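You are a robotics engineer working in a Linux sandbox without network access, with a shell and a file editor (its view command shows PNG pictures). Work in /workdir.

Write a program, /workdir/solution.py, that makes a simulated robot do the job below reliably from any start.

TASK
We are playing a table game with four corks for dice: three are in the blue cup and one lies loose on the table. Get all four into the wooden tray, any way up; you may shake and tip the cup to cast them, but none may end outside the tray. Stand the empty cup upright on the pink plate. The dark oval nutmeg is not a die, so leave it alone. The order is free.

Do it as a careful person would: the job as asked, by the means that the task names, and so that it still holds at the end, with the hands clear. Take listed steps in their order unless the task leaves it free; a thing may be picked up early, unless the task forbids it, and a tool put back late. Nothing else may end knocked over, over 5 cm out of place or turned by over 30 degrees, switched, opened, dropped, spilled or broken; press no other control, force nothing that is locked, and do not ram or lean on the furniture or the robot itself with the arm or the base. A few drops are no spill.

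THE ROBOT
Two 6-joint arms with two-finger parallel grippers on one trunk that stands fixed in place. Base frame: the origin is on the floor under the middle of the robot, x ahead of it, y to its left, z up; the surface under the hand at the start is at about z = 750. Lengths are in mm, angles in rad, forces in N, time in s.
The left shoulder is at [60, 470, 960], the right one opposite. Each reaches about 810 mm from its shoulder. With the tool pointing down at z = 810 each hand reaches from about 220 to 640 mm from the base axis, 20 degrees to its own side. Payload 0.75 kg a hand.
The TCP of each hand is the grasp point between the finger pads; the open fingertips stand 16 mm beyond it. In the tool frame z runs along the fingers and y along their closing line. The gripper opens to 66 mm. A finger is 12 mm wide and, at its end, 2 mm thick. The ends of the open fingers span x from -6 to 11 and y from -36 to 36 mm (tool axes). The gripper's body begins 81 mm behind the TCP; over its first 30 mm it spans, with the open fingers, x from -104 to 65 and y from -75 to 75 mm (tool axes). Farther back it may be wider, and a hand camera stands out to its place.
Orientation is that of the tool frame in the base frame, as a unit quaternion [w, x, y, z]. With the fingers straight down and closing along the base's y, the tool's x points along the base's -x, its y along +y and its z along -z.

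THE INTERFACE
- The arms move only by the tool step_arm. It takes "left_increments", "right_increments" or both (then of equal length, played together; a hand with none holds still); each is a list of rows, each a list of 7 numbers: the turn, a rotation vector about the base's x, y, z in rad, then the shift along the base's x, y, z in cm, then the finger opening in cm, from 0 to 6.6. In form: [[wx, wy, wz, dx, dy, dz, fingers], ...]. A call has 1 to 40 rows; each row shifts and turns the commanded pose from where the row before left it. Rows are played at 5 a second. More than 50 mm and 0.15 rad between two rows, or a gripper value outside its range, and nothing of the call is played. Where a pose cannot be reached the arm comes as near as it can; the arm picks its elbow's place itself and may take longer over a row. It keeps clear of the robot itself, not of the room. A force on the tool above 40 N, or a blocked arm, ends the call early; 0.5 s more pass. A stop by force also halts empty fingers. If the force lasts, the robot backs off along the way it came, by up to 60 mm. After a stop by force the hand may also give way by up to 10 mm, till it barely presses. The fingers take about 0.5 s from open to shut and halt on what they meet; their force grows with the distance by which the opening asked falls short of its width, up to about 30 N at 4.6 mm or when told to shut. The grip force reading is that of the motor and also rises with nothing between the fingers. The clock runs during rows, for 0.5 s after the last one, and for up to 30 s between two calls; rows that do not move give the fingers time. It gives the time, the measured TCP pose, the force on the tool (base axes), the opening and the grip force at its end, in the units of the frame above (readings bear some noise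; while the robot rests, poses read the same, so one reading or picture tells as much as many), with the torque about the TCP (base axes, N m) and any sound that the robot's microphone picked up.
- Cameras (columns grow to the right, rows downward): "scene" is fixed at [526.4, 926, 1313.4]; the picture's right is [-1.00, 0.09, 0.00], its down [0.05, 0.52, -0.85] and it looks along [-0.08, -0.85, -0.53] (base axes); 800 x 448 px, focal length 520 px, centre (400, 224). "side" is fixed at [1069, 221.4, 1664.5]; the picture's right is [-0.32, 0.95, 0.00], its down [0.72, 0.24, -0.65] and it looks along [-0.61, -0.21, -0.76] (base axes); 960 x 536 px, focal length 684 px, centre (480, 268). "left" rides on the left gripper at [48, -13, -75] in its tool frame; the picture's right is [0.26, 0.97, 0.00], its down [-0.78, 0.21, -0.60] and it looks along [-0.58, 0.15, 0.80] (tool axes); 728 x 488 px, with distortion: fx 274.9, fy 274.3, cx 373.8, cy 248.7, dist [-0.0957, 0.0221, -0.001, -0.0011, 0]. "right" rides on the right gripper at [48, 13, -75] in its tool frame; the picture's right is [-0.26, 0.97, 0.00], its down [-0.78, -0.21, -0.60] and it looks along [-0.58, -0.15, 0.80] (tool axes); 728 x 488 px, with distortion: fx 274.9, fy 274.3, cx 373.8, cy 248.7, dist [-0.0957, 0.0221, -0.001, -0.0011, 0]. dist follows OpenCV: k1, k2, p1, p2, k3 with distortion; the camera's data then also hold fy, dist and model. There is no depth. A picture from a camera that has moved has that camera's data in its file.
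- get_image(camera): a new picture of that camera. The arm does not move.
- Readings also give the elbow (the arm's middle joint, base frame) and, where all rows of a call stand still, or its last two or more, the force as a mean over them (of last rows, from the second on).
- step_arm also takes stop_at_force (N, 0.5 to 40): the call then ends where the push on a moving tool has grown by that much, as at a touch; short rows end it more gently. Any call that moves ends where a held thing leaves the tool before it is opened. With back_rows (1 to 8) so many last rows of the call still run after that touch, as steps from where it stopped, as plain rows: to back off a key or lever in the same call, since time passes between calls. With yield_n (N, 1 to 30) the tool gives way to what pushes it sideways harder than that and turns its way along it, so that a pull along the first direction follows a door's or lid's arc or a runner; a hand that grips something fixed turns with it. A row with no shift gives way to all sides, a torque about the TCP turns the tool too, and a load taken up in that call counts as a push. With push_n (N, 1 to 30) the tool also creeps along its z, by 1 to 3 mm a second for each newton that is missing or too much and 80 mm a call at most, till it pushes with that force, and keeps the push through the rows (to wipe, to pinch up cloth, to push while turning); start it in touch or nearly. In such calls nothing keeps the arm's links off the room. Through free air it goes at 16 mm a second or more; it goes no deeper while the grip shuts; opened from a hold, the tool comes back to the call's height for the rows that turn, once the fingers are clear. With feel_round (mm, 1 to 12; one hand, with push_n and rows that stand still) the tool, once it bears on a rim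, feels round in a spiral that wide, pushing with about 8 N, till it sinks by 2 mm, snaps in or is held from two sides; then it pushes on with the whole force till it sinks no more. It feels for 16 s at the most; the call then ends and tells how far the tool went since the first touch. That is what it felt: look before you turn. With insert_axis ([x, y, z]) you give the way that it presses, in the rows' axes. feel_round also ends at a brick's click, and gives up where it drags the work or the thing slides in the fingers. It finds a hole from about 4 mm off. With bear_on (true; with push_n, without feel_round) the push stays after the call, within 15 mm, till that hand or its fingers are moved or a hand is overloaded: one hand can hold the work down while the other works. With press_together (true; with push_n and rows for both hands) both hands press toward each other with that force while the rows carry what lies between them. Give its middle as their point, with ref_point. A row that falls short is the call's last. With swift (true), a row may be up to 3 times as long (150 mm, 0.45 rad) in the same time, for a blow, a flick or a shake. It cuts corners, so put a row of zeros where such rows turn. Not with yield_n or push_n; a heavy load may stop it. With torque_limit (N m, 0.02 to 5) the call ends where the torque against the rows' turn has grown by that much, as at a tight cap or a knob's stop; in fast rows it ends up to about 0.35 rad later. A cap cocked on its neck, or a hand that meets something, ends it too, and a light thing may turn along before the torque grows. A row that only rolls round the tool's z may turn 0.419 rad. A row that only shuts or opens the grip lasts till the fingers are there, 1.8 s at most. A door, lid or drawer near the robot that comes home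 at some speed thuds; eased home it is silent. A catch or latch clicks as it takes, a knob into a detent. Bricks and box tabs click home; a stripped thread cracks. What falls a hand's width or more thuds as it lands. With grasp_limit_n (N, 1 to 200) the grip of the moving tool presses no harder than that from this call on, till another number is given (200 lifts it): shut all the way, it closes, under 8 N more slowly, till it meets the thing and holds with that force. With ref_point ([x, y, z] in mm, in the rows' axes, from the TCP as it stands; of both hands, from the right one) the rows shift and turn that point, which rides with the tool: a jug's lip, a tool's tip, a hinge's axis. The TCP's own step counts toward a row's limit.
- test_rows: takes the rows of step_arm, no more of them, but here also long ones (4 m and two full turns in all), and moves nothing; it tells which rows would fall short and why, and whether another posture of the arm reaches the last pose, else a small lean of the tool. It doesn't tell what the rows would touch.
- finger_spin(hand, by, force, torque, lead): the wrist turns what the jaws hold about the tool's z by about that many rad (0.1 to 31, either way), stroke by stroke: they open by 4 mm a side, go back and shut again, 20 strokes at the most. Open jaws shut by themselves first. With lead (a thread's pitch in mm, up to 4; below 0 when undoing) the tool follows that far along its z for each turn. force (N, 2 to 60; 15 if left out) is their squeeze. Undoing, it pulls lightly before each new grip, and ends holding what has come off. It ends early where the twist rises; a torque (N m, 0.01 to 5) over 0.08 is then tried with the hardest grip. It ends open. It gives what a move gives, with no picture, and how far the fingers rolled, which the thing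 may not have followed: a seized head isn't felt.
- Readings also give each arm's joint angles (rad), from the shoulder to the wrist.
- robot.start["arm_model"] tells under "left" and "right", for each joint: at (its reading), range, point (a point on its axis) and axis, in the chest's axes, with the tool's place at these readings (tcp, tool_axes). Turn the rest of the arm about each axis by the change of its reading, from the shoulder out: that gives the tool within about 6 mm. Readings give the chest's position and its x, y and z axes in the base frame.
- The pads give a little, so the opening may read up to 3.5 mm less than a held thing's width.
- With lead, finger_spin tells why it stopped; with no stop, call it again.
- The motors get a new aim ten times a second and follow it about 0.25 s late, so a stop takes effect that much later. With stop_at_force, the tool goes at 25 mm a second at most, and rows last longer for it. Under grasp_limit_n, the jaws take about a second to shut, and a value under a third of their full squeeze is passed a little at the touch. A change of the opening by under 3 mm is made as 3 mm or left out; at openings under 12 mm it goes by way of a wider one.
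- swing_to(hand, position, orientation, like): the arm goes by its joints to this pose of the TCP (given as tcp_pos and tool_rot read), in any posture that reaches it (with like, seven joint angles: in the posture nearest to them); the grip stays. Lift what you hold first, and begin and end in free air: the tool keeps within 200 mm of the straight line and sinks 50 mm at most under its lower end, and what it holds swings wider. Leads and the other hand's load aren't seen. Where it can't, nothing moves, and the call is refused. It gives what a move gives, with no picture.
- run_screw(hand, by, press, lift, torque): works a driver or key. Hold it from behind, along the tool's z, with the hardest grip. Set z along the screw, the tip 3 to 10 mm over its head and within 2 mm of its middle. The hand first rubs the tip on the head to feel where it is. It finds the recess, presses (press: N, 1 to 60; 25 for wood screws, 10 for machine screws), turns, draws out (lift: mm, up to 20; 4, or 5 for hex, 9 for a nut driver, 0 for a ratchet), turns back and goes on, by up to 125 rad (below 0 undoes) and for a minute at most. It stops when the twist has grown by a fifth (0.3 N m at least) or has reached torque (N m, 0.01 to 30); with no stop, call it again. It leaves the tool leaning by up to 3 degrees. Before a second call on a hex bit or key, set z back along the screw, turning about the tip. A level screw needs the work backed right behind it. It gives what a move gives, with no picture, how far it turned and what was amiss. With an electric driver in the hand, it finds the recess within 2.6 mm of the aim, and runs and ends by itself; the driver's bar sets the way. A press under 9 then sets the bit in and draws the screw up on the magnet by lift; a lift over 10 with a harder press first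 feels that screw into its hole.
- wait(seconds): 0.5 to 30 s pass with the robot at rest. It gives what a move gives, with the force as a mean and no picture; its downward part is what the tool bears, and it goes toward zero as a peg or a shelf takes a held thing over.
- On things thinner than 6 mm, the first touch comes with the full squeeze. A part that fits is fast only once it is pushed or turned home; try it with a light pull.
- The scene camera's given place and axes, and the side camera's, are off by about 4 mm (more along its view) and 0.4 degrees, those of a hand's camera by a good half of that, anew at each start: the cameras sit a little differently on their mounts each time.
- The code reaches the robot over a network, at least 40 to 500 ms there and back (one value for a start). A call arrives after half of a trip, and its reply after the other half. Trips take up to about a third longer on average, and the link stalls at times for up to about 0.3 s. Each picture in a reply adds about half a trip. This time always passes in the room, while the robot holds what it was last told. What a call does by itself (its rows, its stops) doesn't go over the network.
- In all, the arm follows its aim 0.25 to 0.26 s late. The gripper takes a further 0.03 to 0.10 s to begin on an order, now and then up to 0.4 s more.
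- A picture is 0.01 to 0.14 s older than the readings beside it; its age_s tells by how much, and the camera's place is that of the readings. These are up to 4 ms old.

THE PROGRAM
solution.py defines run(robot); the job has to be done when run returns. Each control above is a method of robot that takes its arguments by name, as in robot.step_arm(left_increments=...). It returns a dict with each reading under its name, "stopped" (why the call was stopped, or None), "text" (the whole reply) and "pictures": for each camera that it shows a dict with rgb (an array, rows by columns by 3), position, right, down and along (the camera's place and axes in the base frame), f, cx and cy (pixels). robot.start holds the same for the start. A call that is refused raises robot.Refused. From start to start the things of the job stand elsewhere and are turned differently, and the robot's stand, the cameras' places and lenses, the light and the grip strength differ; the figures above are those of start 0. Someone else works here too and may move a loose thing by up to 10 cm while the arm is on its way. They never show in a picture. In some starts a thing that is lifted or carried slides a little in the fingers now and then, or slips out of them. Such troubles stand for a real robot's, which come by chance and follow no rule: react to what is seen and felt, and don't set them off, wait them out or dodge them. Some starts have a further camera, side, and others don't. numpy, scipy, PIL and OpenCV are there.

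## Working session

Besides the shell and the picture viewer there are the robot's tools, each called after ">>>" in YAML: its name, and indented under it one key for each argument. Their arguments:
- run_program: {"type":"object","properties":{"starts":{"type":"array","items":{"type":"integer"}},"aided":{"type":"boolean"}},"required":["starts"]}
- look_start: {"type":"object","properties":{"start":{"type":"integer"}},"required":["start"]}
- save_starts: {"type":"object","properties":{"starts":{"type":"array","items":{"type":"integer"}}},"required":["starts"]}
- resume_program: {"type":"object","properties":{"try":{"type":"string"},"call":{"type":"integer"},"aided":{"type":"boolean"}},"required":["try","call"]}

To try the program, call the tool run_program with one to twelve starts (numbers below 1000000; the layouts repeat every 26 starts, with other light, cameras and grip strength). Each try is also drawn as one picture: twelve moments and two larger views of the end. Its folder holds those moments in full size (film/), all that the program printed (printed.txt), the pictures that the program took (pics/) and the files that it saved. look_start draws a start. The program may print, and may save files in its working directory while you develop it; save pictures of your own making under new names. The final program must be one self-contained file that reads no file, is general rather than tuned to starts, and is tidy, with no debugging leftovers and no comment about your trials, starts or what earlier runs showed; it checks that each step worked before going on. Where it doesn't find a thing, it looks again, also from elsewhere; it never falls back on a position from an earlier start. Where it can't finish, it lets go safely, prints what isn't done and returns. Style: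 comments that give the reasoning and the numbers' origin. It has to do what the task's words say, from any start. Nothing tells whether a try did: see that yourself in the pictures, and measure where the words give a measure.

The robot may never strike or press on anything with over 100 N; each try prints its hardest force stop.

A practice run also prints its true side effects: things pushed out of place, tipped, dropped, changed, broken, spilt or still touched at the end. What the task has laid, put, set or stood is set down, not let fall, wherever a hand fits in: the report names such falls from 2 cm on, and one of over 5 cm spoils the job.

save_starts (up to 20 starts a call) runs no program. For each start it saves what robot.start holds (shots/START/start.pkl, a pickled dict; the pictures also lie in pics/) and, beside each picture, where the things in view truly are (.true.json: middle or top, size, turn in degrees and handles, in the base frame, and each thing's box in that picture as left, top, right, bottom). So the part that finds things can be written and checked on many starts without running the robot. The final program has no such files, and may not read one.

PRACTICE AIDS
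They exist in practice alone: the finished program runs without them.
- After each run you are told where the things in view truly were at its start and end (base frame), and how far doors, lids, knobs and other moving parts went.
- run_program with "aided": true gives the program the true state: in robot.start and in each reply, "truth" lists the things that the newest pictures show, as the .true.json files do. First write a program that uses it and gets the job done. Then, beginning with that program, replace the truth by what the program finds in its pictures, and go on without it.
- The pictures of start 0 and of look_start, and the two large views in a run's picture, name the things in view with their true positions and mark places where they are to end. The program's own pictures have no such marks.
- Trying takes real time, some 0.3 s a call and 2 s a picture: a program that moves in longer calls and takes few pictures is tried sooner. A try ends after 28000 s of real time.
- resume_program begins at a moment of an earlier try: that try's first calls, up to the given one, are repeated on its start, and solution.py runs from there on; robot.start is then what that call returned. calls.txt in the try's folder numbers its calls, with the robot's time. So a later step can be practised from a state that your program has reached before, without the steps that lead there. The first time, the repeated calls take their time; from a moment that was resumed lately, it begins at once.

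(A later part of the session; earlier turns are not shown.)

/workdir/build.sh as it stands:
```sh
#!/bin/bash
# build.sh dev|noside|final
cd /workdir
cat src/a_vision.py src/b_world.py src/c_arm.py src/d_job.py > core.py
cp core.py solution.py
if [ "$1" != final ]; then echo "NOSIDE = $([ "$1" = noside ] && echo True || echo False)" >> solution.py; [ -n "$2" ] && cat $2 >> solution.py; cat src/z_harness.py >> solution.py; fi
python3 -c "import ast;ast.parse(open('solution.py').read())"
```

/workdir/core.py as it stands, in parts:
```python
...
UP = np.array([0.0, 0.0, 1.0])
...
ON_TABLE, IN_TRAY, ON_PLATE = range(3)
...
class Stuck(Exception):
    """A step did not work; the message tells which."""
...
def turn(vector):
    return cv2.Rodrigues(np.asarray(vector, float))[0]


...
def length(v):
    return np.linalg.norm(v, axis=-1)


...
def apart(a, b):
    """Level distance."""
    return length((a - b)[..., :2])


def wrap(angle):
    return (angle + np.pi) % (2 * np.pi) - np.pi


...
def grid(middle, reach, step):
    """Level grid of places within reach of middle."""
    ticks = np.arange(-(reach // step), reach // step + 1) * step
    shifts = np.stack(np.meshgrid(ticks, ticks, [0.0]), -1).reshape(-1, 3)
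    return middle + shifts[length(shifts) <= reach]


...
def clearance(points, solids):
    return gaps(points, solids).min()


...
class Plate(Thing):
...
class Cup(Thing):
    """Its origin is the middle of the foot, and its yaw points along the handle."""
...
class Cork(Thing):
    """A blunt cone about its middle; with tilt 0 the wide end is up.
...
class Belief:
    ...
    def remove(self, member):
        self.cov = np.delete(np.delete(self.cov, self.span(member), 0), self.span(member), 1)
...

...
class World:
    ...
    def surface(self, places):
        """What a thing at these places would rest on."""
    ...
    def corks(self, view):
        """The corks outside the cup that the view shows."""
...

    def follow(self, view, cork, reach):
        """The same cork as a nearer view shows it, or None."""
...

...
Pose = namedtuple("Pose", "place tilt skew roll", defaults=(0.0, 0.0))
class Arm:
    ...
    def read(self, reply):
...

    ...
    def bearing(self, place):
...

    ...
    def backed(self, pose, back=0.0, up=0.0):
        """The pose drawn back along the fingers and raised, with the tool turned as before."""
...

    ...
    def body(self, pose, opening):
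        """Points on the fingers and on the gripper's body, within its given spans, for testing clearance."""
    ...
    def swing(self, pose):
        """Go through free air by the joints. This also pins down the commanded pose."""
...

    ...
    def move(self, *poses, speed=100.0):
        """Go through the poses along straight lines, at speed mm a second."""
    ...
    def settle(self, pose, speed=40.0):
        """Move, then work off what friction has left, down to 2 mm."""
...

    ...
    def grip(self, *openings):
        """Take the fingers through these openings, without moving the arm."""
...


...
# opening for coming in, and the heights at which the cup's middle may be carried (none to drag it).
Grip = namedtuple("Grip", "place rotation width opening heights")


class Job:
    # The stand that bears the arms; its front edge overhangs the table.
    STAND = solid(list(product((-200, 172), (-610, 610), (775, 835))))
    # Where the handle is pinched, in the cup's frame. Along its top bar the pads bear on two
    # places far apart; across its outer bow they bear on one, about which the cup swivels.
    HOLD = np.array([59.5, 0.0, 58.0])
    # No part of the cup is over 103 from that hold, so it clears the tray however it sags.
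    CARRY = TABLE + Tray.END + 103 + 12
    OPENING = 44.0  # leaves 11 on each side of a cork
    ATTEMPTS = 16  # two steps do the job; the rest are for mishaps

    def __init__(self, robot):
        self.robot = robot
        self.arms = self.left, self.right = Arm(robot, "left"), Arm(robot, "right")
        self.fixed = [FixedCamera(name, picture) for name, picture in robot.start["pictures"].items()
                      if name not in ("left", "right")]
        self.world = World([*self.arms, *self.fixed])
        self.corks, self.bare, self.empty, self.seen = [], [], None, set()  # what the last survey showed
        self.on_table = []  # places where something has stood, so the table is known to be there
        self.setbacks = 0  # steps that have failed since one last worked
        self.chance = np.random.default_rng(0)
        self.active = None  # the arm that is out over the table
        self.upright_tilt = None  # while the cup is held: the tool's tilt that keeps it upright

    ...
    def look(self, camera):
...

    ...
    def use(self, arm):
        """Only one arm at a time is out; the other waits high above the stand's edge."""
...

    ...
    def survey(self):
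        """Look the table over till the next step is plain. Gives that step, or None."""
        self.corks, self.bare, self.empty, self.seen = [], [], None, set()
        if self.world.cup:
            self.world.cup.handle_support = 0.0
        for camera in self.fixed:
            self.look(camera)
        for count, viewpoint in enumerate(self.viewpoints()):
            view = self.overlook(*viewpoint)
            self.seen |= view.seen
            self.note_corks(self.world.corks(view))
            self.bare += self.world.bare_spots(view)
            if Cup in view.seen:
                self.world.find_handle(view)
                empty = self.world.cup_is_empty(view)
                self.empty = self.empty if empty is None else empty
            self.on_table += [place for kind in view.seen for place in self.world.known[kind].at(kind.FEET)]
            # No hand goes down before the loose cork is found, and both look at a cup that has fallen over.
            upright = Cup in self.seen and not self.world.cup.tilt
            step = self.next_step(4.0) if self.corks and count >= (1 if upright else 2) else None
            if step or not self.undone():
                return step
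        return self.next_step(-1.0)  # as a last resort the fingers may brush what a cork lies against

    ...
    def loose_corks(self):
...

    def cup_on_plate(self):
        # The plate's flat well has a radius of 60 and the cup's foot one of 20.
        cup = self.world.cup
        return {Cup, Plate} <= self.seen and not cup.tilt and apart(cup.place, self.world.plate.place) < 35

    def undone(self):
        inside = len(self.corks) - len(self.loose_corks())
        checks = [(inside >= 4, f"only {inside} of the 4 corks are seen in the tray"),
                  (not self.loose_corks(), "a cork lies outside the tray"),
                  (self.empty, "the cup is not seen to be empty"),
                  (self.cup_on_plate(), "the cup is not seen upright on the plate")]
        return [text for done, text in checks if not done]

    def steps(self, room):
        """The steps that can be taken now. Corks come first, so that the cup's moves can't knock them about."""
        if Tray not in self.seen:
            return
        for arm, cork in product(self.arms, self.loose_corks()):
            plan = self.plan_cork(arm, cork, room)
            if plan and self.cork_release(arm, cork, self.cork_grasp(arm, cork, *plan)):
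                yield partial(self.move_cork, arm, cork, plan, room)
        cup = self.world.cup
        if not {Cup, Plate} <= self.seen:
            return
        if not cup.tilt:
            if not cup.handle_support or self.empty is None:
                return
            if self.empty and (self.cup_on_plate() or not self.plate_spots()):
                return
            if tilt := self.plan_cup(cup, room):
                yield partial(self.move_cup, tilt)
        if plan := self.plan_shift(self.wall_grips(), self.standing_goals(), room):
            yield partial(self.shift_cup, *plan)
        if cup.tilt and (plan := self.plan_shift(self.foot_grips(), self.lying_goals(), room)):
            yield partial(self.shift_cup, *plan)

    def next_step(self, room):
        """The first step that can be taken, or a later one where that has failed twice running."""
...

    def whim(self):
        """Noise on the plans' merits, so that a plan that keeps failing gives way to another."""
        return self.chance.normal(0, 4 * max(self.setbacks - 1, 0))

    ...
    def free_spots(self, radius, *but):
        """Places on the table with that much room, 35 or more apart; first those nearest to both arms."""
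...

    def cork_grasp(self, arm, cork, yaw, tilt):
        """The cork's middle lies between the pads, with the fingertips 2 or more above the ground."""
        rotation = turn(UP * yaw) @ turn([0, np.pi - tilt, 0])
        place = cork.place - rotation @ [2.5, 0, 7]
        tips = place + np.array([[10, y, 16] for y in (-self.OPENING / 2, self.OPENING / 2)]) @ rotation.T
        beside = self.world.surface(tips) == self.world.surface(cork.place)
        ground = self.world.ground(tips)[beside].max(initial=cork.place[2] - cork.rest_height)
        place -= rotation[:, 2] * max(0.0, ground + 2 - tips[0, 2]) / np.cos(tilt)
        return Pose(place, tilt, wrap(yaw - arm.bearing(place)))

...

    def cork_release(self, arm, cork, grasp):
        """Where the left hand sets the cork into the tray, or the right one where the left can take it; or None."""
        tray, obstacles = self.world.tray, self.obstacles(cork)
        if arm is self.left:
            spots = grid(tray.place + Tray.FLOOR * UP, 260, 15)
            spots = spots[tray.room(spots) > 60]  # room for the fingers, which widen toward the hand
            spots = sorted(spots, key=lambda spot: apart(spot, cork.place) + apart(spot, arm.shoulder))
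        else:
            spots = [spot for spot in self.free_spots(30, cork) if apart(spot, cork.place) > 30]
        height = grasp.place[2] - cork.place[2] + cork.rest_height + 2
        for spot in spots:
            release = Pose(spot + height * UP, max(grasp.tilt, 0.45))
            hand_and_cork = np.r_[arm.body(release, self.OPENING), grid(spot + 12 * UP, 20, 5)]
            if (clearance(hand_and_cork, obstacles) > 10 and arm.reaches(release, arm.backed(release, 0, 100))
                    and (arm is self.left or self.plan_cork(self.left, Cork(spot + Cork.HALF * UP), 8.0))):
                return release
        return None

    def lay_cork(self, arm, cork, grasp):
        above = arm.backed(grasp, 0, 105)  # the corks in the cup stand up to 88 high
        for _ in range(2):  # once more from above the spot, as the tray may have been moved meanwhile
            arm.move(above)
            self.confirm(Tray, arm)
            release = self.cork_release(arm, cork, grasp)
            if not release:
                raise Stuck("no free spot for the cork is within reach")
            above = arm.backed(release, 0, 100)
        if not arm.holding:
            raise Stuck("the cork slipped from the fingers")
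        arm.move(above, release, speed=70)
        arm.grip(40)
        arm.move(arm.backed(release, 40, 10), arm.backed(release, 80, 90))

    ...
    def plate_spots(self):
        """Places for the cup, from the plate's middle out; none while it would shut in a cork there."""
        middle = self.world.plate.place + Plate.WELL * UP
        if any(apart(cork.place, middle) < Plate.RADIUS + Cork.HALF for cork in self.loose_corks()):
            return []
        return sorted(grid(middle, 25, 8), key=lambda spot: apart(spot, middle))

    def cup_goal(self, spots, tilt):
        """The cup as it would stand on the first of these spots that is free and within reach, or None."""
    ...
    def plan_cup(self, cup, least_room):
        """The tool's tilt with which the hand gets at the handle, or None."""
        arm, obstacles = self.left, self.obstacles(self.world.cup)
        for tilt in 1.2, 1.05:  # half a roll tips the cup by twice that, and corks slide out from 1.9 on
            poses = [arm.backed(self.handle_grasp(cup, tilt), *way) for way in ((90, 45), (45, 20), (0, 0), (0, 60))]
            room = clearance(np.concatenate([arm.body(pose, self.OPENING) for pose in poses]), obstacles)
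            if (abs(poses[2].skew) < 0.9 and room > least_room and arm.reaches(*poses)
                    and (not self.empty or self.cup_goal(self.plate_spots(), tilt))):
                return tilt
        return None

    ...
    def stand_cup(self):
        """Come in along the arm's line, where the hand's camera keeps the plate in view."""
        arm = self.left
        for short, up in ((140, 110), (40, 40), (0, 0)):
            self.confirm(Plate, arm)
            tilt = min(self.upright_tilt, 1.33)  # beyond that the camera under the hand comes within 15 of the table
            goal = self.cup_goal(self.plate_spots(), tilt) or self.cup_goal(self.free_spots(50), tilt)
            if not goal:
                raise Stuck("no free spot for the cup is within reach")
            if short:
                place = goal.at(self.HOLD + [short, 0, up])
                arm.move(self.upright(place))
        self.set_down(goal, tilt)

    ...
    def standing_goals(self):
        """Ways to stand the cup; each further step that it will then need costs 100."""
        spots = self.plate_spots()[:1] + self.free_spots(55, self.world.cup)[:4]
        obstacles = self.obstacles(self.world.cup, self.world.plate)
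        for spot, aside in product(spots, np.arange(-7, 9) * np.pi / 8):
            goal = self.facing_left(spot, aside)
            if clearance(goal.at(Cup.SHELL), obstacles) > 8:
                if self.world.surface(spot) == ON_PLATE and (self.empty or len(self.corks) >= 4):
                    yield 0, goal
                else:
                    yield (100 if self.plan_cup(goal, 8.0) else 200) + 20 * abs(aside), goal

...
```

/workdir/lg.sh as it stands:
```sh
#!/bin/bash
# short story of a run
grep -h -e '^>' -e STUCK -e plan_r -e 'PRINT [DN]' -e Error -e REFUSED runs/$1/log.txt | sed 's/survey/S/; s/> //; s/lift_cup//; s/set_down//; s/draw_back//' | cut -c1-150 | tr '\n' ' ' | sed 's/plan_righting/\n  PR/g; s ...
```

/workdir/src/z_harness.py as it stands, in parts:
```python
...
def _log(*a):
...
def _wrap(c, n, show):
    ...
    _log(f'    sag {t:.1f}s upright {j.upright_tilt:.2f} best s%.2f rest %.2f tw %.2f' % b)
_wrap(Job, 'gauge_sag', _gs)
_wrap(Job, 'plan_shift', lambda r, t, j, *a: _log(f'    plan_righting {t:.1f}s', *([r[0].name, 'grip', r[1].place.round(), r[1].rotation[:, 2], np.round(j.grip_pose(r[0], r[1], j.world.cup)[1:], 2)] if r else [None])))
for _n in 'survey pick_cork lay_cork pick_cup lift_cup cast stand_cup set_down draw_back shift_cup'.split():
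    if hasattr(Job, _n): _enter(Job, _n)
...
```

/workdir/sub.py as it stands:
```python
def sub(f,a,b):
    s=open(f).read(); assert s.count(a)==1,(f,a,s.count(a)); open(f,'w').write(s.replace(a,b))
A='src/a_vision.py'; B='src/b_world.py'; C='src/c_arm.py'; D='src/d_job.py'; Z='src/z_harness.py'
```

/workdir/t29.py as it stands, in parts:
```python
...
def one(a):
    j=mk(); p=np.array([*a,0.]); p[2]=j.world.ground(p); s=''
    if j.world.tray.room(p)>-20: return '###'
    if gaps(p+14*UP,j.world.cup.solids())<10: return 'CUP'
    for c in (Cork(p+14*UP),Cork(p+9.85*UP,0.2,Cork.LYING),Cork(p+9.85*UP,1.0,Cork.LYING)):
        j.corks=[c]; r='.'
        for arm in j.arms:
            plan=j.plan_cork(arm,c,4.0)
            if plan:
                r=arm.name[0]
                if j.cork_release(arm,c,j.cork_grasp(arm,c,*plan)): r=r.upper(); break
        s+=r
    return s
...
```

```bash
cd /workdir && ./lg.sh 027_start63 && grep -m4 "corks" runs/027_start63/log.txt | cut -c1-150; cp -r src src_026 && cat > /tmp/e.py <<'EOF'
from sub import *
s=open(D).read()
a=s.index("    def cork_grasp("); b=s.index("    def cork_release(")
s=s[:a]+'''    def cork_grasp(self, arm, cork, pinch):
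        """The cork's middle lies between the pads, with the fingertips 2 or more above the ground."""
        rotation = turn(UP * pinch.yaw) @ turn([0, np.pi - pinch.tilt, 0])
        place = cork.place - rotation @ [2.5, 0, 7]
        tips = place + np.array([[10, y, 16] for y in (-pinch.opening / 2, pinch.opening / 2)]) @ rotation.T
        beside = self.world.surface(tips) == self.world.surface(cork.place)
        ground = self.world.ground(tips)[beside].max(initial=cork.place[2] - cork.rest_height)
        place -= rotation[:, 2] * max(0.0, ground + 2 - tips[0, 2]) / np.cos(pinch.tilt)
        return Pose(place, pinch.tilt, wrap(pinch.yaw - arm.bearing(place)))

    @staticmethod
    def pinches(cork, bearing):
        """Ways to take the cork, each with its cost: the mm of room that would make up for it.

        Best is 11 of play on each side, jaws square to a lying cork, and the wrist as it
        will be when the cork is set down, so that the cork keeps its posture.
        """
        for angle in np.arange(24) * np.pi / 12:
            yaw, askew = (cork.yaw + angle, angle) if cork.lying else (bearing + angle, 0.0)
            skew = abs(wrap(yaw - bearing))
            half_width = Cork.WIDE * abs(np.cos(askew)) + Cork.HALF * abs(np.sin(askew))
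            if skew < 1.7:  # beyond that, the same pinch is had with the hand turned round
                for tilt, play in product(np.arange(1, 7) * 0.15, (11, 5)):
                    cost = 11 - play + 8 * abs(np.sin(2 * askew)) + 4 * skew + 10 * abs(tilt - 0.45)
                    yield cost, Pinch(yaw, tilt, 2 * (half_width + play))

    def plan_cork(self, arm, cork, least_room, *but):
        """The best pinch within reach, or None. Room counts up to 15, which is thrice the error of aim."""
        under = self.world.plate if self.world.surface(cork.place) == ON_PLATE else None
        obstacles, plans = self.obstacles(cork, under, *but), []
        for cost, pinch in self.pinches(cork, arm.bearing(cork.place)):
            grasp = self.cork_grasp(arm, cork, pinch)
            poses = [arm.backed(grasp, *way) for way in ((0, 0), (40, 0), (110, 50), (0, 40), (0, 105))]
            room = clearance(np.concatenate([arm.body(pose, pinch.opening) for pose in poses]), obstacles)
            if room > least_room:
                plans.append((cost - min(room, 15) + self.whim(), pinch, poses))
        for _, pinch, poses in sorted(plans, key=first):
            # The wrist stays bent, so that the forearm doesn't spin on the way.
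            if all(joints is not None and joints[4] > 0.2 for joints in map(arm.solve, poses)):
                return pinch
        return None

    def move_cork(self, arm, cork, pinch, room):
        self.use(arm)
        self.corks.remove(cork)
        cork, grasp = self.pick_cork(arm, cork, pinch, room)
        try:
            self.lay_cork(arm, cork, grasp)
        except Stuck:
            if arm.holding:
                arm.move(arm.backed(grasp, 0, 105), grasp)
            raise

    def pick_cork(self, arm, cork, pinch, room):
        """Come in along the fingers, correcting the aim from each picture. Gives the cork and the grasp."""
        grasp = self.cork_grasp(arm, cork, pinch)
        arm.swing(arm.backed(grasp, 110, 50))
        # The first picture may shift the cork by the survey's error; later ones only refine its place.
        for back, reach in ((110, 40), (40, 8), (0, 8)):
            arm.opening = float(pinch.opening)
            (arm.move if back else arm.settle)(arm.backed(grasp, back))
            before, cork = cork, self.world.follow(self.look(arm), cork, reach)
            if not cork:
                raise Stuck("the cork is not where it was seen")
            if back == 110 and (cork.lying or apart(cork.place, before.place) > 4):  # the first close view
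                pinch = self.plan_cork(arm, cork, room - 2)
                if not pinch:
                    raise Stuck("the hand can't get at the cork")
            grasp = self.cork_grasp(arm, cork, pinch)
        if length(grasp.place - arm.place) > 3.5:  # the pads reach 6 to either side
            arm.settle(grasp)
        arm.grip(0)
        if not 12 < arm.gap < 37:  # a cork measures 17 to 35 across, and the pads give by 3.5
            raise Stuck("the fingers missed the cork")
        self.on_table.append(cork.place)
        return cork, grasp

'''+s[b:]
open(D,'w').write(s)
sub(D,'''Grip = namedtuple("Grip", "place rotation width opening heights")
''','''Grip = namedtuple("Grip", "place rotation width opening heights")
# A way to take a cork: the way the fingers tilt from straight down, how far, and their opening for coming in.
Pinch = namedtuple("Pinch", "yaw tilt opening")
''')
sub(D,'''    OPENING = 44.0  # leaves 11 on each side of a cork
''','''    OPENING = 44.0  # clears the handle or a cork well, and keeps the hand slim
    ROOMY, TIGHT = 4.0, -1.0  # room for the hand: its error of aim or, as a last resort, a light brush
''')
sub(D,"self.next_step(4.0)","self.next_step(self.ROOMY)")
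sub(D,"self.next_step(-1.0)  # as a last resort the fingers may brush what a cork lies against","self.next_step(self.TIGHT)")
sub(D,"        arm.grip(40)\n","        arm.grip(self.OPENING)\n")
sub(D,'''        self.setbacks = 0  # steps''','''        self.waiting = []  # loose corks that a hand could take if the cup were away
        self.setbacks = 0  # steps''')
sub(D,'''    def cup_on_plate(self):''','''    def count_inside(self):
        return len(self.corks) - len(self.loose_corks())

    def cup_on_plate(self):''')
sub(D,'''        inside = len(self.corks) - len(self.loose_corks())
        checks = [(inside >= 4, f"only {inside} of the 4''','''        checks = [(self.count_inside() >= 4, f"only {self.count_inside()} of the 4''')
sub(D,'''    def undone(self):''','''    def in_the_way(self, place):
        """Whether the cup could bar a hand from a waiting cork there; the gripper's body stands out by 104."""
        return any(apart(cork.place, place) < Cup.RADIUS + 104 for cork in self.waiting)

    def cup_may_stay(self):
        """The empty cup belongs on the plate or, while it would be in the way there, out of the way."""
        if self.plate_spots():
            return self.cup_on_plate()
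        return not self.in_the_way(self.world.cup.place) or all(map(self.in_the_way, self.table_spots()))

    def undone(self):''')
sub(D,'''            plan = self.plan_cork(arm, cork, room)
            if plan and self.cork_release(arm, cork, self.cork_grasp(arm, cork, *plan)):
                yield partial(self.move_cork, arm, cork, plan, room)
''','''            pinch = self.plan_cork(arm, cork, room)
            if pinch and self.cork_release(arm, cork, self.cork_grasp(arm, cork, pinch)):
                yield partial(self.move_cork, arm, cork, pinch, room)
''')
sub(D,'''        if not cup.tilt:
            if not cup.handle_support or self.empty is None:
                return
            if self.empty and (self.cup_on_plate() or not self.plate_spots()):
                return
''','''        self.waiting = [cork for cork in self.loose_corks() if self.count_inside() < 4
                        and any(self.plan_cork(arm, cork, self.TIGHT, cup) for arm in self.arms)]
        if not cup.tilt:
            if not cup.handle_support or self.empty is None or self.empty and self.cup_may_stay():
                return
''')
sub(D,'''        """Places for the cup, from the plate's middle out; none while it would shut in a cork there."""
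        middle = self.world.plate.place + Plate.WELL * UP
        if any(apart(cork.place, middle) < Plate.RADIUS + Cork.HALF for cork in self.loose_corks()):
            return []
        return sorted(grid(middle, 25, 8), key=lambda spot: apart(spot, middle))
''','''        """Places for the cup, from the plate's middle out; none while it would be in the way there."""
        middle = self.world.plate.place + Plate.WELL * UP
        return [] if self.in_the_way(middle) else sorted(grid(middle, 25, 8), key=lambda spot: apart(spot, middle))

    def table_spots(self):
        """Places for the cup on the table, with 12 to spare around its rim; first those out of the way."""
        return sorted(self.free_spots(55, self.world.cup), key=self.in_the_way)
''')
sub(D,"self.cup_goal(self.free_spots(50), tilt)","self.cup_goal(self.table_spots(), tilt)")
sub(D,"self.free_spots(55, self.world.cup)[:4]","self.table_spots()[:4]")
sub(D,'''        arm, obstacles = self.left, self.obstacles(self.world.cup)
        for tilt in 1.2''','''        arm, obstacles = self.left, self.obstacles(self.world.cup)
        spots = self.plate_spots() if self.empty else []  # an empty cup is only taken if it then gets there
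        for tilt in 1.2''')
sub(D,"(not self.empty or self.cup_goal(self.plate_spots(), tilt))","(not spots or self.cup_goal(spots, tilt))")
sub(D,"Noise on the plans' merits","Noise on the plans' costs")
sub(Z,"_wrap(Job, 'gauge_sag', _gs)\n","_wrap(Job, 'gauge_sag', _gs)\n_wrap(Job, 'plan_cork', lambda r, t, j, arm, c, room, *a: _log(f'    plan_cork {t:.1f}s', arm.name, c.place, '%.2f' % c.yaw, room, len(a), r and np.round(r, 2).tolist()))\n")
sub('t29.py','j.cork_grasp(arm,c,*plan)','j.cork_grasp(arm,c,plan)')
EOF
PYTHONPATH=. python3 /tmp/e.py && ./build.sh dev && time OMP_NUM_THREADS=1 python3 t29.py b | tail -8
```

```text
      1 S 
      1  PR 1.3s right grip [-40. 0. 59.] [ 0.2 0. -1. ] [ 1. -0.7 -0.3] shift_cup pick_cup S 
      1  PR 1.3s right grip [15. 37. 59.] [-0.1 -0.2 -1. ] [ 0.2 -0.7 -1.6] shift_cup pick_cup S pick_cup cast stand_cup S S PRINT Not done: only 3 of the 4 corks are seen in the tray; a cork lies outside the tray 

    corks 2.2s [580.5 162.  773. ] 0 0 s0.95; [562.  -31.5 759.9] 85 -73 s0.86;
    corks 2.0s [578.5 161.  773. ] 0 0 s0.94; [561.  -33.  759.9] 85 -73 s0.91;
    corks 2.0s [577.  158.5 773. ] 0 0 s0.93; [558.5 -33.  759.9] 85 -73 s0.94;
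    corks 1.8s [576.  159.5 773. ] 0 0 s0.93; [557.5 -34.  759.9] 85 -73 s0.86;
     340 390 440 490 540 590 640 690 740
  50 LLL LLL CUP ... ... ### ### ### ###
   0 LLL LLL LLL RRR ... ... ### ### ###
 -50 LLL LLL LLL ... RRR RRR ... ... ...
-100 LLL LLL LLL RRL RRR RRR RRR ... ...
-150 LLL LLL RRR ... RRR RRR RRR .RR ...
-200 RRR RRR RRR RRR .RR ... RRR RRR ...
-250 RRR RRR RRR RRR RRR RRR RRR RRR ...
real	1m3.267s
user	1m56.132s
sys	0m0.517s
```

>>> resume_program:
  try: "026_start63"
  call: 54
  aided: true

```text
start 63: the program ran to its end; ended at 388 s after 210 calls; force stops 0; side effects: none; picture: runs/028_start63/film.png
truly, at the start (base frame, mm): cork middle [319.0, -15.0, 764.0], turned 125.0 degrees; serving tray top [728.0, 205.0, 759.0], turned 45.0 degrees; cork middle [474.0, 35.0, 824.0], turned 45.0 degrees; cork middle [474.0, 35.0, 796.0], turned 45.0 degrees; cork middle [474.0, 35.0, 768.0], turned 45.0 degrees; teacup middle [464.0, 45.0, 783.0], turned 135.0 degrees; side plate middle [515.0, -142.0, 758.0], turned 54.0 degrees; nutmeg middle [462.0, -317.0, 758.0], turned 45.0 degrees
truly, at the end (base frame, mm): cork middle [578.0, 161.0, 773.0], turned 156.0 degrees; serving tray top [728.0, 205.0, 759.0], turned 45.0 degrees; cork middle [625.0, 132.0, 769.0], turned -31.0 degrees; cork middle [692.0, 274.0, 769.0], turned -60.0 degrees; cork middle [758.0, 195.0, 769.0], turned 116.0 degrees; teacup middle [517.0, -210.0, 790.0], turned 123.0 degrees; side plate middle [523.0, -222.0, 758.0], turned 54.0 degrees; nutmeg middle [462.0, -317.0, 758.0], turned 45.0 degrees
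Done.
```

```bash
cd /workdir; ./lg.sh 028_start63; grep -n "side 5\|plan_cork\|^>\|settled" runs/028_start63/log.txt | cut -c1-170 | head -50; n=$(grep -n "TRUE.*side 5" runs/028_start63/log.txt | sed -n 2p | cut -d: -f1); sed -n "$((n-3)),$((n+5))p" runs/028_start63/log.txt | cut -c1-200
```

```text
      1 S pick_cork lay_cork S pick_cork lay_cork S 
      1  PR 1.5s right grip [-40. 0. 59.] [ 0.2 0. -1. ] [ 1. -0.7 -0.3] shift_cup pick_cup S 
      1  PR 1.6s right grip [15. 37. 59.] [-0.1 -0.2 -1. ] [ 0.2 -0.8 -1.6] shift_cup pick_cup S pick_cup cast stand_cup S 
      1  PR 4.4s right grip [15. 37. 59.] [-0.1 -0.2 -1. ] [ 0.2 -0.8 -1.6] shift_cup pick_cup S PRINT Done. 

1:      TRUE cork 559 -33 760 86 19; cork 578 161 773 0 156; nutm 462 -317 758 18 45; side 515 -142 758 0 54; teac 403 69 781 60 104; wood 728 205 781 0 45;
2:> survey
18:    plan_cork 0.3s left [561.  -32.  759.9] 5.01 4.0 0 None
19:    plan_cork 0.3s right [561.  -32.  759.9] 5.01 4.0 0 [7.36, 0.45, 57.36]
20:    plan_cork 0.3s left [332. -48. 764.] 0.00 8.0 0 [-0.83, 0.45, 44.0]
21:> pick_cork
26:    plan_cork 0.3s right [557.5 -34.5 759.9] 5.01 2.0 0 [7.36, 0.45, 57.36]
28:      TRUE side 521 -201 758 0 54;
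29:      TRUE side 521 -209 758 0 54;
33:      TRUE side 523 -222 758 0 54;
36:    settled [-0.6 -0.7 -2. ] at [556.3 -37.7 770.8] [0.45, 0.36, 0.0]
41:> lay_cork
49:    plan_cork 0.3s left [332. -48. 764.] 0.00 8.0 0 [-0.83, 0.45, 44.0]
56:    plan_cork 0.3s left [332. -48. 764.] 0.00 8.0 0 [-0.83, 0.45, 44.0]
62:> survey
77:    plan_cork 0.3s left [334.5 -33.  759.9] 4.31 4.0 0 [5.88, 0.45, 50.0]
79:> pick_cork
84:    plan_cork 0.3s left [333.5 -33.  759.9] 4.42 2.0 0 [5.99, 0.45, 50.0]
91:    settled [ 0.1  1.  -1.8] at [331.1 -31.3 770.8] [0.45, 0.78, 0.0]
96:> lay_cork
114:> survey
129:> shift_cup
130:> pick_cup
139:    settled [-1.3 -0.4 -2.4] at [391.7  17.2 810.2] [0.97, -0.73, -0.26]
144:    settled [-1.   0.7 -0.6] at [391.5  17.3 810.3] [0.97, -0.74, -0.25]
158:> survey
170:> shift_cup
171:> pick_cup
180:    settled [-0.8 -0.2 -0.3] at [286.2 -35.  808.6] [0.17, -0.88, -1.57]
194:> survey
205:> pick_cup
212:    settled [-0.5  0.3 -0.4] at [355.4  49.2 807.7] [1.2, 0.0, 0.0]
217:> lift_cup
227:> cast
244:> lift_cup
250:> stand_cup
268:> set_down
276:> survey
288:> shift_cup
289:> pick_cup
299:    settled [-0.7  0.2 -3.6] at [353.2  -6.1 808.5] [0.17, -0.79, -1.57]
304:    settled [-0.8  0.8 -2.8] at [353.2  -6.1 808.5] [0.17, -0.79, -1.57]
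317:> survey
333:> draw_back
    corks 0.9s [557.5 -34.5 759.9] 85 -73 s0.90;
    plan_cork 0.3s right [557.5 -34.5 759.9] 5.01 2.0 0 [7.36, 0.45, 57.36]
  15 step_ r t105.6 [548 -48 808] q [ 38  54  57  14  45 -29] F [-18 -14   3] gap 57.0  
      TRUE side 521 -201 758 0 54;
      TRUE side 521 -209 758 0 54;
    look6 right 0.2s Tray[728.1 205.1 748.8]45[0 0] s0.93/0.45 Plate?[ 515.3 -141.5  749.5]0 s0.01/0.31 TippedCup[434.3  57.5 766.7]184[ 59 -69] s0.99/0.21 H0.85
    corks 0.2s [557.5 -35.5 759.9] 85 -73 s0.88;
  17 step_ r t107.9 [554 -35 773] q [ 38  61  50  14  44 -28] F [-20 -17   4] gap 57.0  
      TRUE side 523 -222 758 0 54;
```

```bash
cd /workdir && cat > ex/narrow.py <<'EOF'

# ---- practice only: force the narrow and askew pinches, and stop before the cup's handle is taken
_pinches = Job.pinches
def pinches(cork, bearing):
    for i, (c, p) in enumerate(_pinches(cork, bearing)):
        if i % 2 and (not cork.lying or abs(np.sin(2 * (p.yaw - cork.yaw))) > 0.8): yield c, p
Job.pinches = staticmethod(pinches)
def move_cup(j, tilt): raise RuntimeError('enough')
Job.move_cup = move_cup
EOF
./build.sh dev ex/narrow.py
```

```text
(no output)
```

>>> run_program:
  starts: [19,20,21]
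  aided: true

```text
start 19: the program ran to its end; ended at 48 s after 35 calls; force stops 0; side effects: none; picture: runs/029_start19/film.png
truly, at the start (base frame, mm): cork middle [339.0, -16.0, 764.0], turned -21.0 degrees; serving tray top [658.0, 205.0, 759.0], turned 45.0 degrees; cork middle [403.0, 35.0, 824.0], turned 45.0 degrees; cork middle [403.0, 35.0, 796.0], turned 45.0 degrees; cork middle [403.0, 35.0, 768.0], turned 45.0 degrees; teacup middle [394.0, 45.0, 783.0], turned 135.0 degrees; side plate middle [442.0, -166.0, 758.0], turned 37.0 degrees; nutmeg middle [391.0, -317.0, 758.0], turned 45.0 degrees; wooden tray middle [658.0, 205.0, 781.0], turned 45.0 degrees
truly, at the end (base frame, mm): cork middle [509.0, 159.0, 773.0], turned -57.0 degrees; serving tray top [658.0, 205.0, 759.0], turned 45.0 degrees; cork middle [403.0, 35.0, 824.0], turned 45.0 degrees; cork middle [403.0, 35.0, 796.0], turned 45.0 degrees; cork middle [403.0, 35.0, 768.0], turned 45.0 degrees; teacup middle [394.0, 45.0, 783.0], turned 135.0 degrees; side plate middle [442.0, -166.0, 758.0], turned 37.0 degrees; nutmeg middle [391.0, -317.0, 758.0], turned 45.0 degrees; wooden tray middle [658.0, 205.0, 781.0], turned 45.0 degrees
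EXC     step()
    ~~~~^^
  File "solution.py", line 1835, in move_cup
    def move_cup(j, tilt): raise RuntimeError('enough')
                           ^^^^^^^^^^^^^^^^^^^^^^^^^^^^
RuntimeError: enough

start 20: the program ran to its end; ended at 75 s after 41 calls; force stops 0; side effects: none; picture: runs/029_start20/film.png
truly, at the start (base frame, mm): cork middle [284.0, -20.0, 764.0], turned -26.0 degrees; serving tray top [692.0, 231.0, 759.0], turned -134.0 degrees; cork middle [474.0, 35.0, 824.0], turned 45.0 degrees; cork middle [474.0, 35.0, 796.0], turned 45.0 degrees; cork middle [474.0, 35.0, 768.0], turned 45.0 degrees; teacup middle [464.0, 45.0, 783.0], turned 135.0 degrees; side plate middle [490.0, -161.0, 758.0], turned -142.0 degrees; nutmeg middle [462.0, -317.0, 758.0], turned 45.0 degrees; wooden tray middle [692.0, 231.0, 781.0], turned -134.0 degrees
truly, at the end (base frame, mm): cork middle [539.0, 188.0, 773.0], turned 9.0 degrees; serving tray top [692.0, 231.0, 759.0], turned -134.0 degrees; cork middle [474.0, 35.0, 824.0], turned 45.0 degrees; cork middle [474.0, 35.0, 796.0], turned 45.0 degrees; cork middle [474.0, 35.0, 768.0], turned 45.0 degrees; teacup middle [464.0, 45.0, 783.0], turned 135.0 degrees; side plate middle [490.0, -161.0, 758.0], turned -142.0 degrees; nutmeg middle [462.0, -317.0, 758.0], turned 45.0 degrees; wooden tray middle [692.0, 231.0, 781.0], turned -134.0 degrees
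EXC     step()
    ~~~~^^
  File "solution.py", line 1835, in move_cup
    def move_cup(j, tilt): raise RuntimeError('enough')
                           ^^^^^^^^^^^^^^^^^^^^^^^^^^^^
RuntimeError: enough

start 21: the program ran to its end; ended at 44 s after 34 calls; force stops 0; side effects: none; picture: runs/029_start21/film.png
truly, at the start (base frame, mm): cork middle [416.0, 117.0, 764.0], turned 146.0 degrees; serving tray top [728.0, 205.0, 759.0], turned 45.0 degrees; cork middle [474.0, 35.0, 824.0], turned 45.0 degrees; cork middle [474.0, 35.0, 796.0], turned 45.0 degrees; cork middle [474.0, 35.0, 768.0], turned 45.0 degrees; teacup middle [464.0, 45.0, 783.0], turned 135.0 degrees; side plate middle [525.0, -135.0, 758.0], turned 136.0 degrees; nutmeg middle [462.0, -317.0, 758.0], turned 45.0 degrees
truly, at the end (base frame, mm): cork middle [575.0, 162.0, 773.0], turned 175.0 degrees; serving tray top [728.0, 205.0, 759.0], turned 45.0 degrees; cork middle [474.0, 35.0, 824.0], turned 45.0 degrees; cork middle [474.0, 35.0, 796.0], turned 45.0 degrees; cork middle [474.0, 35.0, 768.0], turned 45.0 degrees; teacup middle [464.0, 45.0, 783.0], turned 135.0 degrees; side plate middle [525.0, -135.0, 758.0], turned 136.0 degrees; nutmeg middle [462.0, -317.0, 758.0], turned 45.0 degrees; wooden tray middle [728.0, 205.0, 781.0], turned 45.0 degrees
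EXC     step()
    ~~~~^^
  File "solution.py", line 1835, in move_cup
    def move_cup(j, tilt): raise RuntimeError('enough')
                           ^^^^^^^^^^^^^^^^^^^^^^^^^^^^
RuntimeError: enough
```

>>> resume_program:
  try: "019_start40"
  call: 48
  aided: true

```text
start 40: the program ran to its end; ended at 218 s after 96 calls; force stops 0; side effects: none; picture: runs/030_start40/film.png
truly, at the start (base frame, mm): cork middle [316.0, -111.0, 764.0], turned 133.0 degrees; serving tray top [687.0, 178.0, 759.0], turned 55.0 degrees; cork middle [403.0, -35.0, 824.0], turned 45.0 degrees; cork middle [403.0, -35.0, 796.0], turned 45.0 degrees; cork middle [403.0, -35.0, 768.0], turned 45.0 degrees; teacup middle [394.0, -26.0, 783.0], turned 135.0 degrees; side plate middle [467.0, -156.0, 758.0], turned 45.0 degrees; nutmeg middle [391.0, -388.0, 758.0], turned 45.0 degrees
truly, at the end (base frame, mm): cork middle [536.0, 106.0, 773.0], turned 127.0 degrees; serving tray top [687.0, 178.0, 759.0], turned 55.0 degrees; cork middle [585.0, 87.0, 769.0], turned -167.0 degrees; cork middle [362.0, -3.0, 768.0], turned -158.0 degrees; cork middle [379.0, 8.0, 764.0], turned 12.0 degrees; teacup middle [366.0, 16.0, 783.0], turned 113.0 degrees; side plate middle [467.0, -156.0, 758.0], turned 45.0 degrees; nutmeg middle [391.0, -388.0, 758.0], turned 45.0 degrees; wooden tray middle [687.0, 178.0, 781.0], turned 55.0 degrees
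EXC     step()
    ~~~~^^
  File "solution.py", line 1835, in move_cup
    def move_cup(j, tilt): raise RuntimeError('enough')
                           ^^^^^^^^^^^^^^^^^^^^^^^^^^^^
RuntimeError: enough
```

>>> resume_program:
  try: "026_start63"
  call: 54
  aided: true

```text
start 63: the program ran to its end; ended at 260 s after 128 calls; force stops 0; side effects: none; picture: runs/031_start63/film.png
truly, at the start (base frame, mm): cork middle [319.0, -15.0, 764.0], turned 125.0 degrees; serving tray top [728.0, 205.0, 759.0], turned 45.0 degrees; cork middle [474.0, 35.0, 824.0], turned 45.0 degrees; cork middle [474.0, 35.0, 796.0], turned 45.0 degrees; cork middle [474.0, 35.0, 768.0], turned 45.0 degrees; teacup middle [464.0, 45.0, 783.0], turned 135.0 degrees; side plate middle [515.0, -142.0, 758.0], turned 54.0 degrees; nutmeg middle [462.0, -317.0, 758.0], turned 45.0 degrees
truly, at the end (base frame, mm): cork middle [578.0, 161.0, 773.0], turned 156.0 degrees; serving tray top [728.0, 205.0, 759.0], turned 45.0 degrees; cork middle [621.0, 132.0, 769.0], turned 55.0 degrees; cork middle [404.0, 6.0, 764.0], turned 114.0 degrees; cork middle [422.0, 1.0, 773.0], turned 49.0 degrees; teacup middle [403.0, 14.0, 783.0], turned 125.0 degrees; side plate middle [523.0, -222.0, 758.0], turned 54.0 degrees; nutmeg middle [462.0, -317.0, 758.0], turned 45.0 degrees; wooden tray middle [728.0, 205.0, 781.0], turned 45.0 degrees
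EXC     step()
    ~~~~^^
  File "solution.py", line 1835, in move_cup
    def move_cup(j, tilt): raise RuntimeError('enough')
                           ^^^^^^^^^^^^^^^^^^^^^^^^^^^^
RuntimeError: enough
```

```bash
cd /workdir && ./build.sh final; for r in runs/029_* runs/030_* runs/031_*; do echo $r; ./lg.sh ${r#runs/} | grep -v '^$' | cut -c1-400; awk '/^> pick_cork/{p=1} /^> survey/{p=0} p' $r/log.txt | grep -o "corks.*\|plan_cork.*\|gap [0-9.]*\|STUCK.*\|^> .*" | uniq | tr '\n' ' ' | sed 's/> pick_cork/\n/g' | cut -c1-520; echo; done
```

```text
runs/029_start19
      1 S pick_cork lay_cork S def move_cup(j, tilt): raise RuntimeError('enough') RuntimeError: enough 

 gap 65.9 gap 31.8 corks 0.2s [339.5 -15.5 764. ] 0 0 s0.93; gap 31.8 corks 0.1s [340.5 -15.5 764. ] 0 0 s0.89; gap 31.8 corks 0.2s [339.  -14.5 764. ] 0 0 s0.82; gap 18.5 > lay_cork gap 18.5 gap 43.7 

runs/029_start20
      1 S pick_cork lay_cork S def move_cup(j, tilt): raise RuntimeError('enough') RuntimeError: enough 

 gap 65.9 gap 45.0 corks 0.7s [283.  -25.5 764. ] 0 0 s0.95; plan_cork 0.1s left [283.  -25.5 764. ] 0.00 2.0 0 [-1.15, 0.45, 32.0] gap 32.0 corks 0.2s [283.  -24.5 764. ] 0 0 s0.90; gap 32.0 corks 0.2s [283.  -23.5 764. ] 0 0 s0.80; gap 18.0 > lay_cork gap 18.0 gap 44.3 

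runs/029_start21
      1 S pick_cork lay_cork S def move_cup(j, tilt): raise RuntimeError('enough') RuntimeError: enough 

 gap 65.9 gap 31.8 corks 0.7s [415. 120. 764.] 0 0 s0.93; gap 31.8 corks 0.1s [416. 120. 764.] 0 0 s0.89; gap 31.8 corks 0.1s [415. 121. 764.] 0 0 s0.76; gap 18.1 > lay_cork gap 18.1 gap 44.4 

runs/030_start40
      1 S 
      1  PR 1.2s left grip [ -0. -40. 59.] [-0. 0.2 -1. ] [0.9 1. 1.1] shift_cup pick_cup S pick_cork lay_cork S pick_cork lay_cork S def move_cup(j, tilt): raise RuntimeError('enough') RuntimeError: enough 

 gap 66.0 gap 45.0 corks 0.3s [ 448.  -141.5  766.9] 85 -93 s0.86; plan_cork 0.1s right [ 448.  -141.5  766.9] 4.66 2.0 0 [6.75, 0.45, 45.25] gap 45.0 corks 0.2s [ 448.  -142.5  766.9] 85 -87 s0.75; gap 45.0 corks 0.2s [ 449.  -141.5  766.9] 85 -87 s0.60; gap 32.5 > lay_cork gap 32.5 plan_cork 0.1s left [296. -72. 764.] 0.00 8.0 0 [-0.9, 0.45, 32.0] gap 32.5 plan_cork 0.1s left [296. -72. 764.] 0.00 8.0 0 [-0.9, 0.45, 32.0] gap 32.5 gap 44.4 
 gap 65.7 gap 45.6 corks 0.3s [293.5 -71.5 759.9] 85 -73 s0.84; plan_cork 0.1s left [293.5 -71.5 759.9] 5.01 2.0 0 [6.05, 0.3, 45.25] gap 45.6 corks 0.1s [294.5 -71.5 759.9] 85 -73 s0.85; gap 45.6 corks 0.2s [290.5 -75.  764. ] 0 0 s0.71; gap 45.6 gap 32.5 > lay_cork gap 32.5 gap 32.1 gap 32.2 gap 44.2 

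runs/031_start63
      1 S pick_cork lay_cork S pick_cork lay_cork S 
      1  PR 1.5s right grip [-40. 0. 59.] [ 0.2 0. -1. ] [ 1. -0.7 -0.3] shift_cup pick_cup S 
      1  PR 1.6s right grip [15. 37. 59.] [-0.1 -0.2 -1. ] [ 0.2 -0.5 -1.6] shift_cup pick_cup S def move_cup(j, tilt): raise RuntimeError('enough') RuntimeError: enough 

 gap 66.0 gap 45.0 corks 0.7s [558.5 -34.  759.9] 85 -73 s0.89; plan_cork 0.1s right [558.5 -34.  759.9] 5.01 2.0 0 [7.36, 0.45, 45.36] gap 45.0 corks 0.2s [558.5 -35.  759.9] 85 -73 s0.88; gap 45.0 gap 45.3 gap 45.0 corks 0.2s [560.  -33.5 759.9] 85 -73 s0.80; gap 45.0 gap 32.1 > lay_cork gap 32.4 plan_cork 0.1s left [332. -48. 764.] 0.00 8.0 0 [-1.09, 0.45, 32.0] gap 32.4 plan_cork 0.2s left [332. -48. 764.] 0.00 8.0 0 [-1.09, 0.45, 32.0] gap 32.4 gap 44.4 
 gap 66.0 gap 42.9 corks 0.5s [332.  -46.5 759.9] 85 -80 s0.93; plan_cork 0.1s left [332.  -46.5 759.9] 4.89 2.0 0 [5.41, 0.45, 43.05] gap 42.9 corks 0.1s [332.  -46.5 759.9] 85 -73 s0.92; gap 42.9 corks 0.2s [333.  -46.5 759.9] 85 -80 s0.79; gap 19.2 > lay_cork gap 19.2 gap 44.1 gap 44.4 
```

```bash
cd /workdir && ./build.sh final && python3 -c "import solution" && grep -c "harness\|pickle\|enough'" solution.py; awk 'length>120{print FNR": "length}' solution.py; md5sum solution.py
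```

```text
0
463ccc70dc8648522689356d1f496f62  solution.py
```

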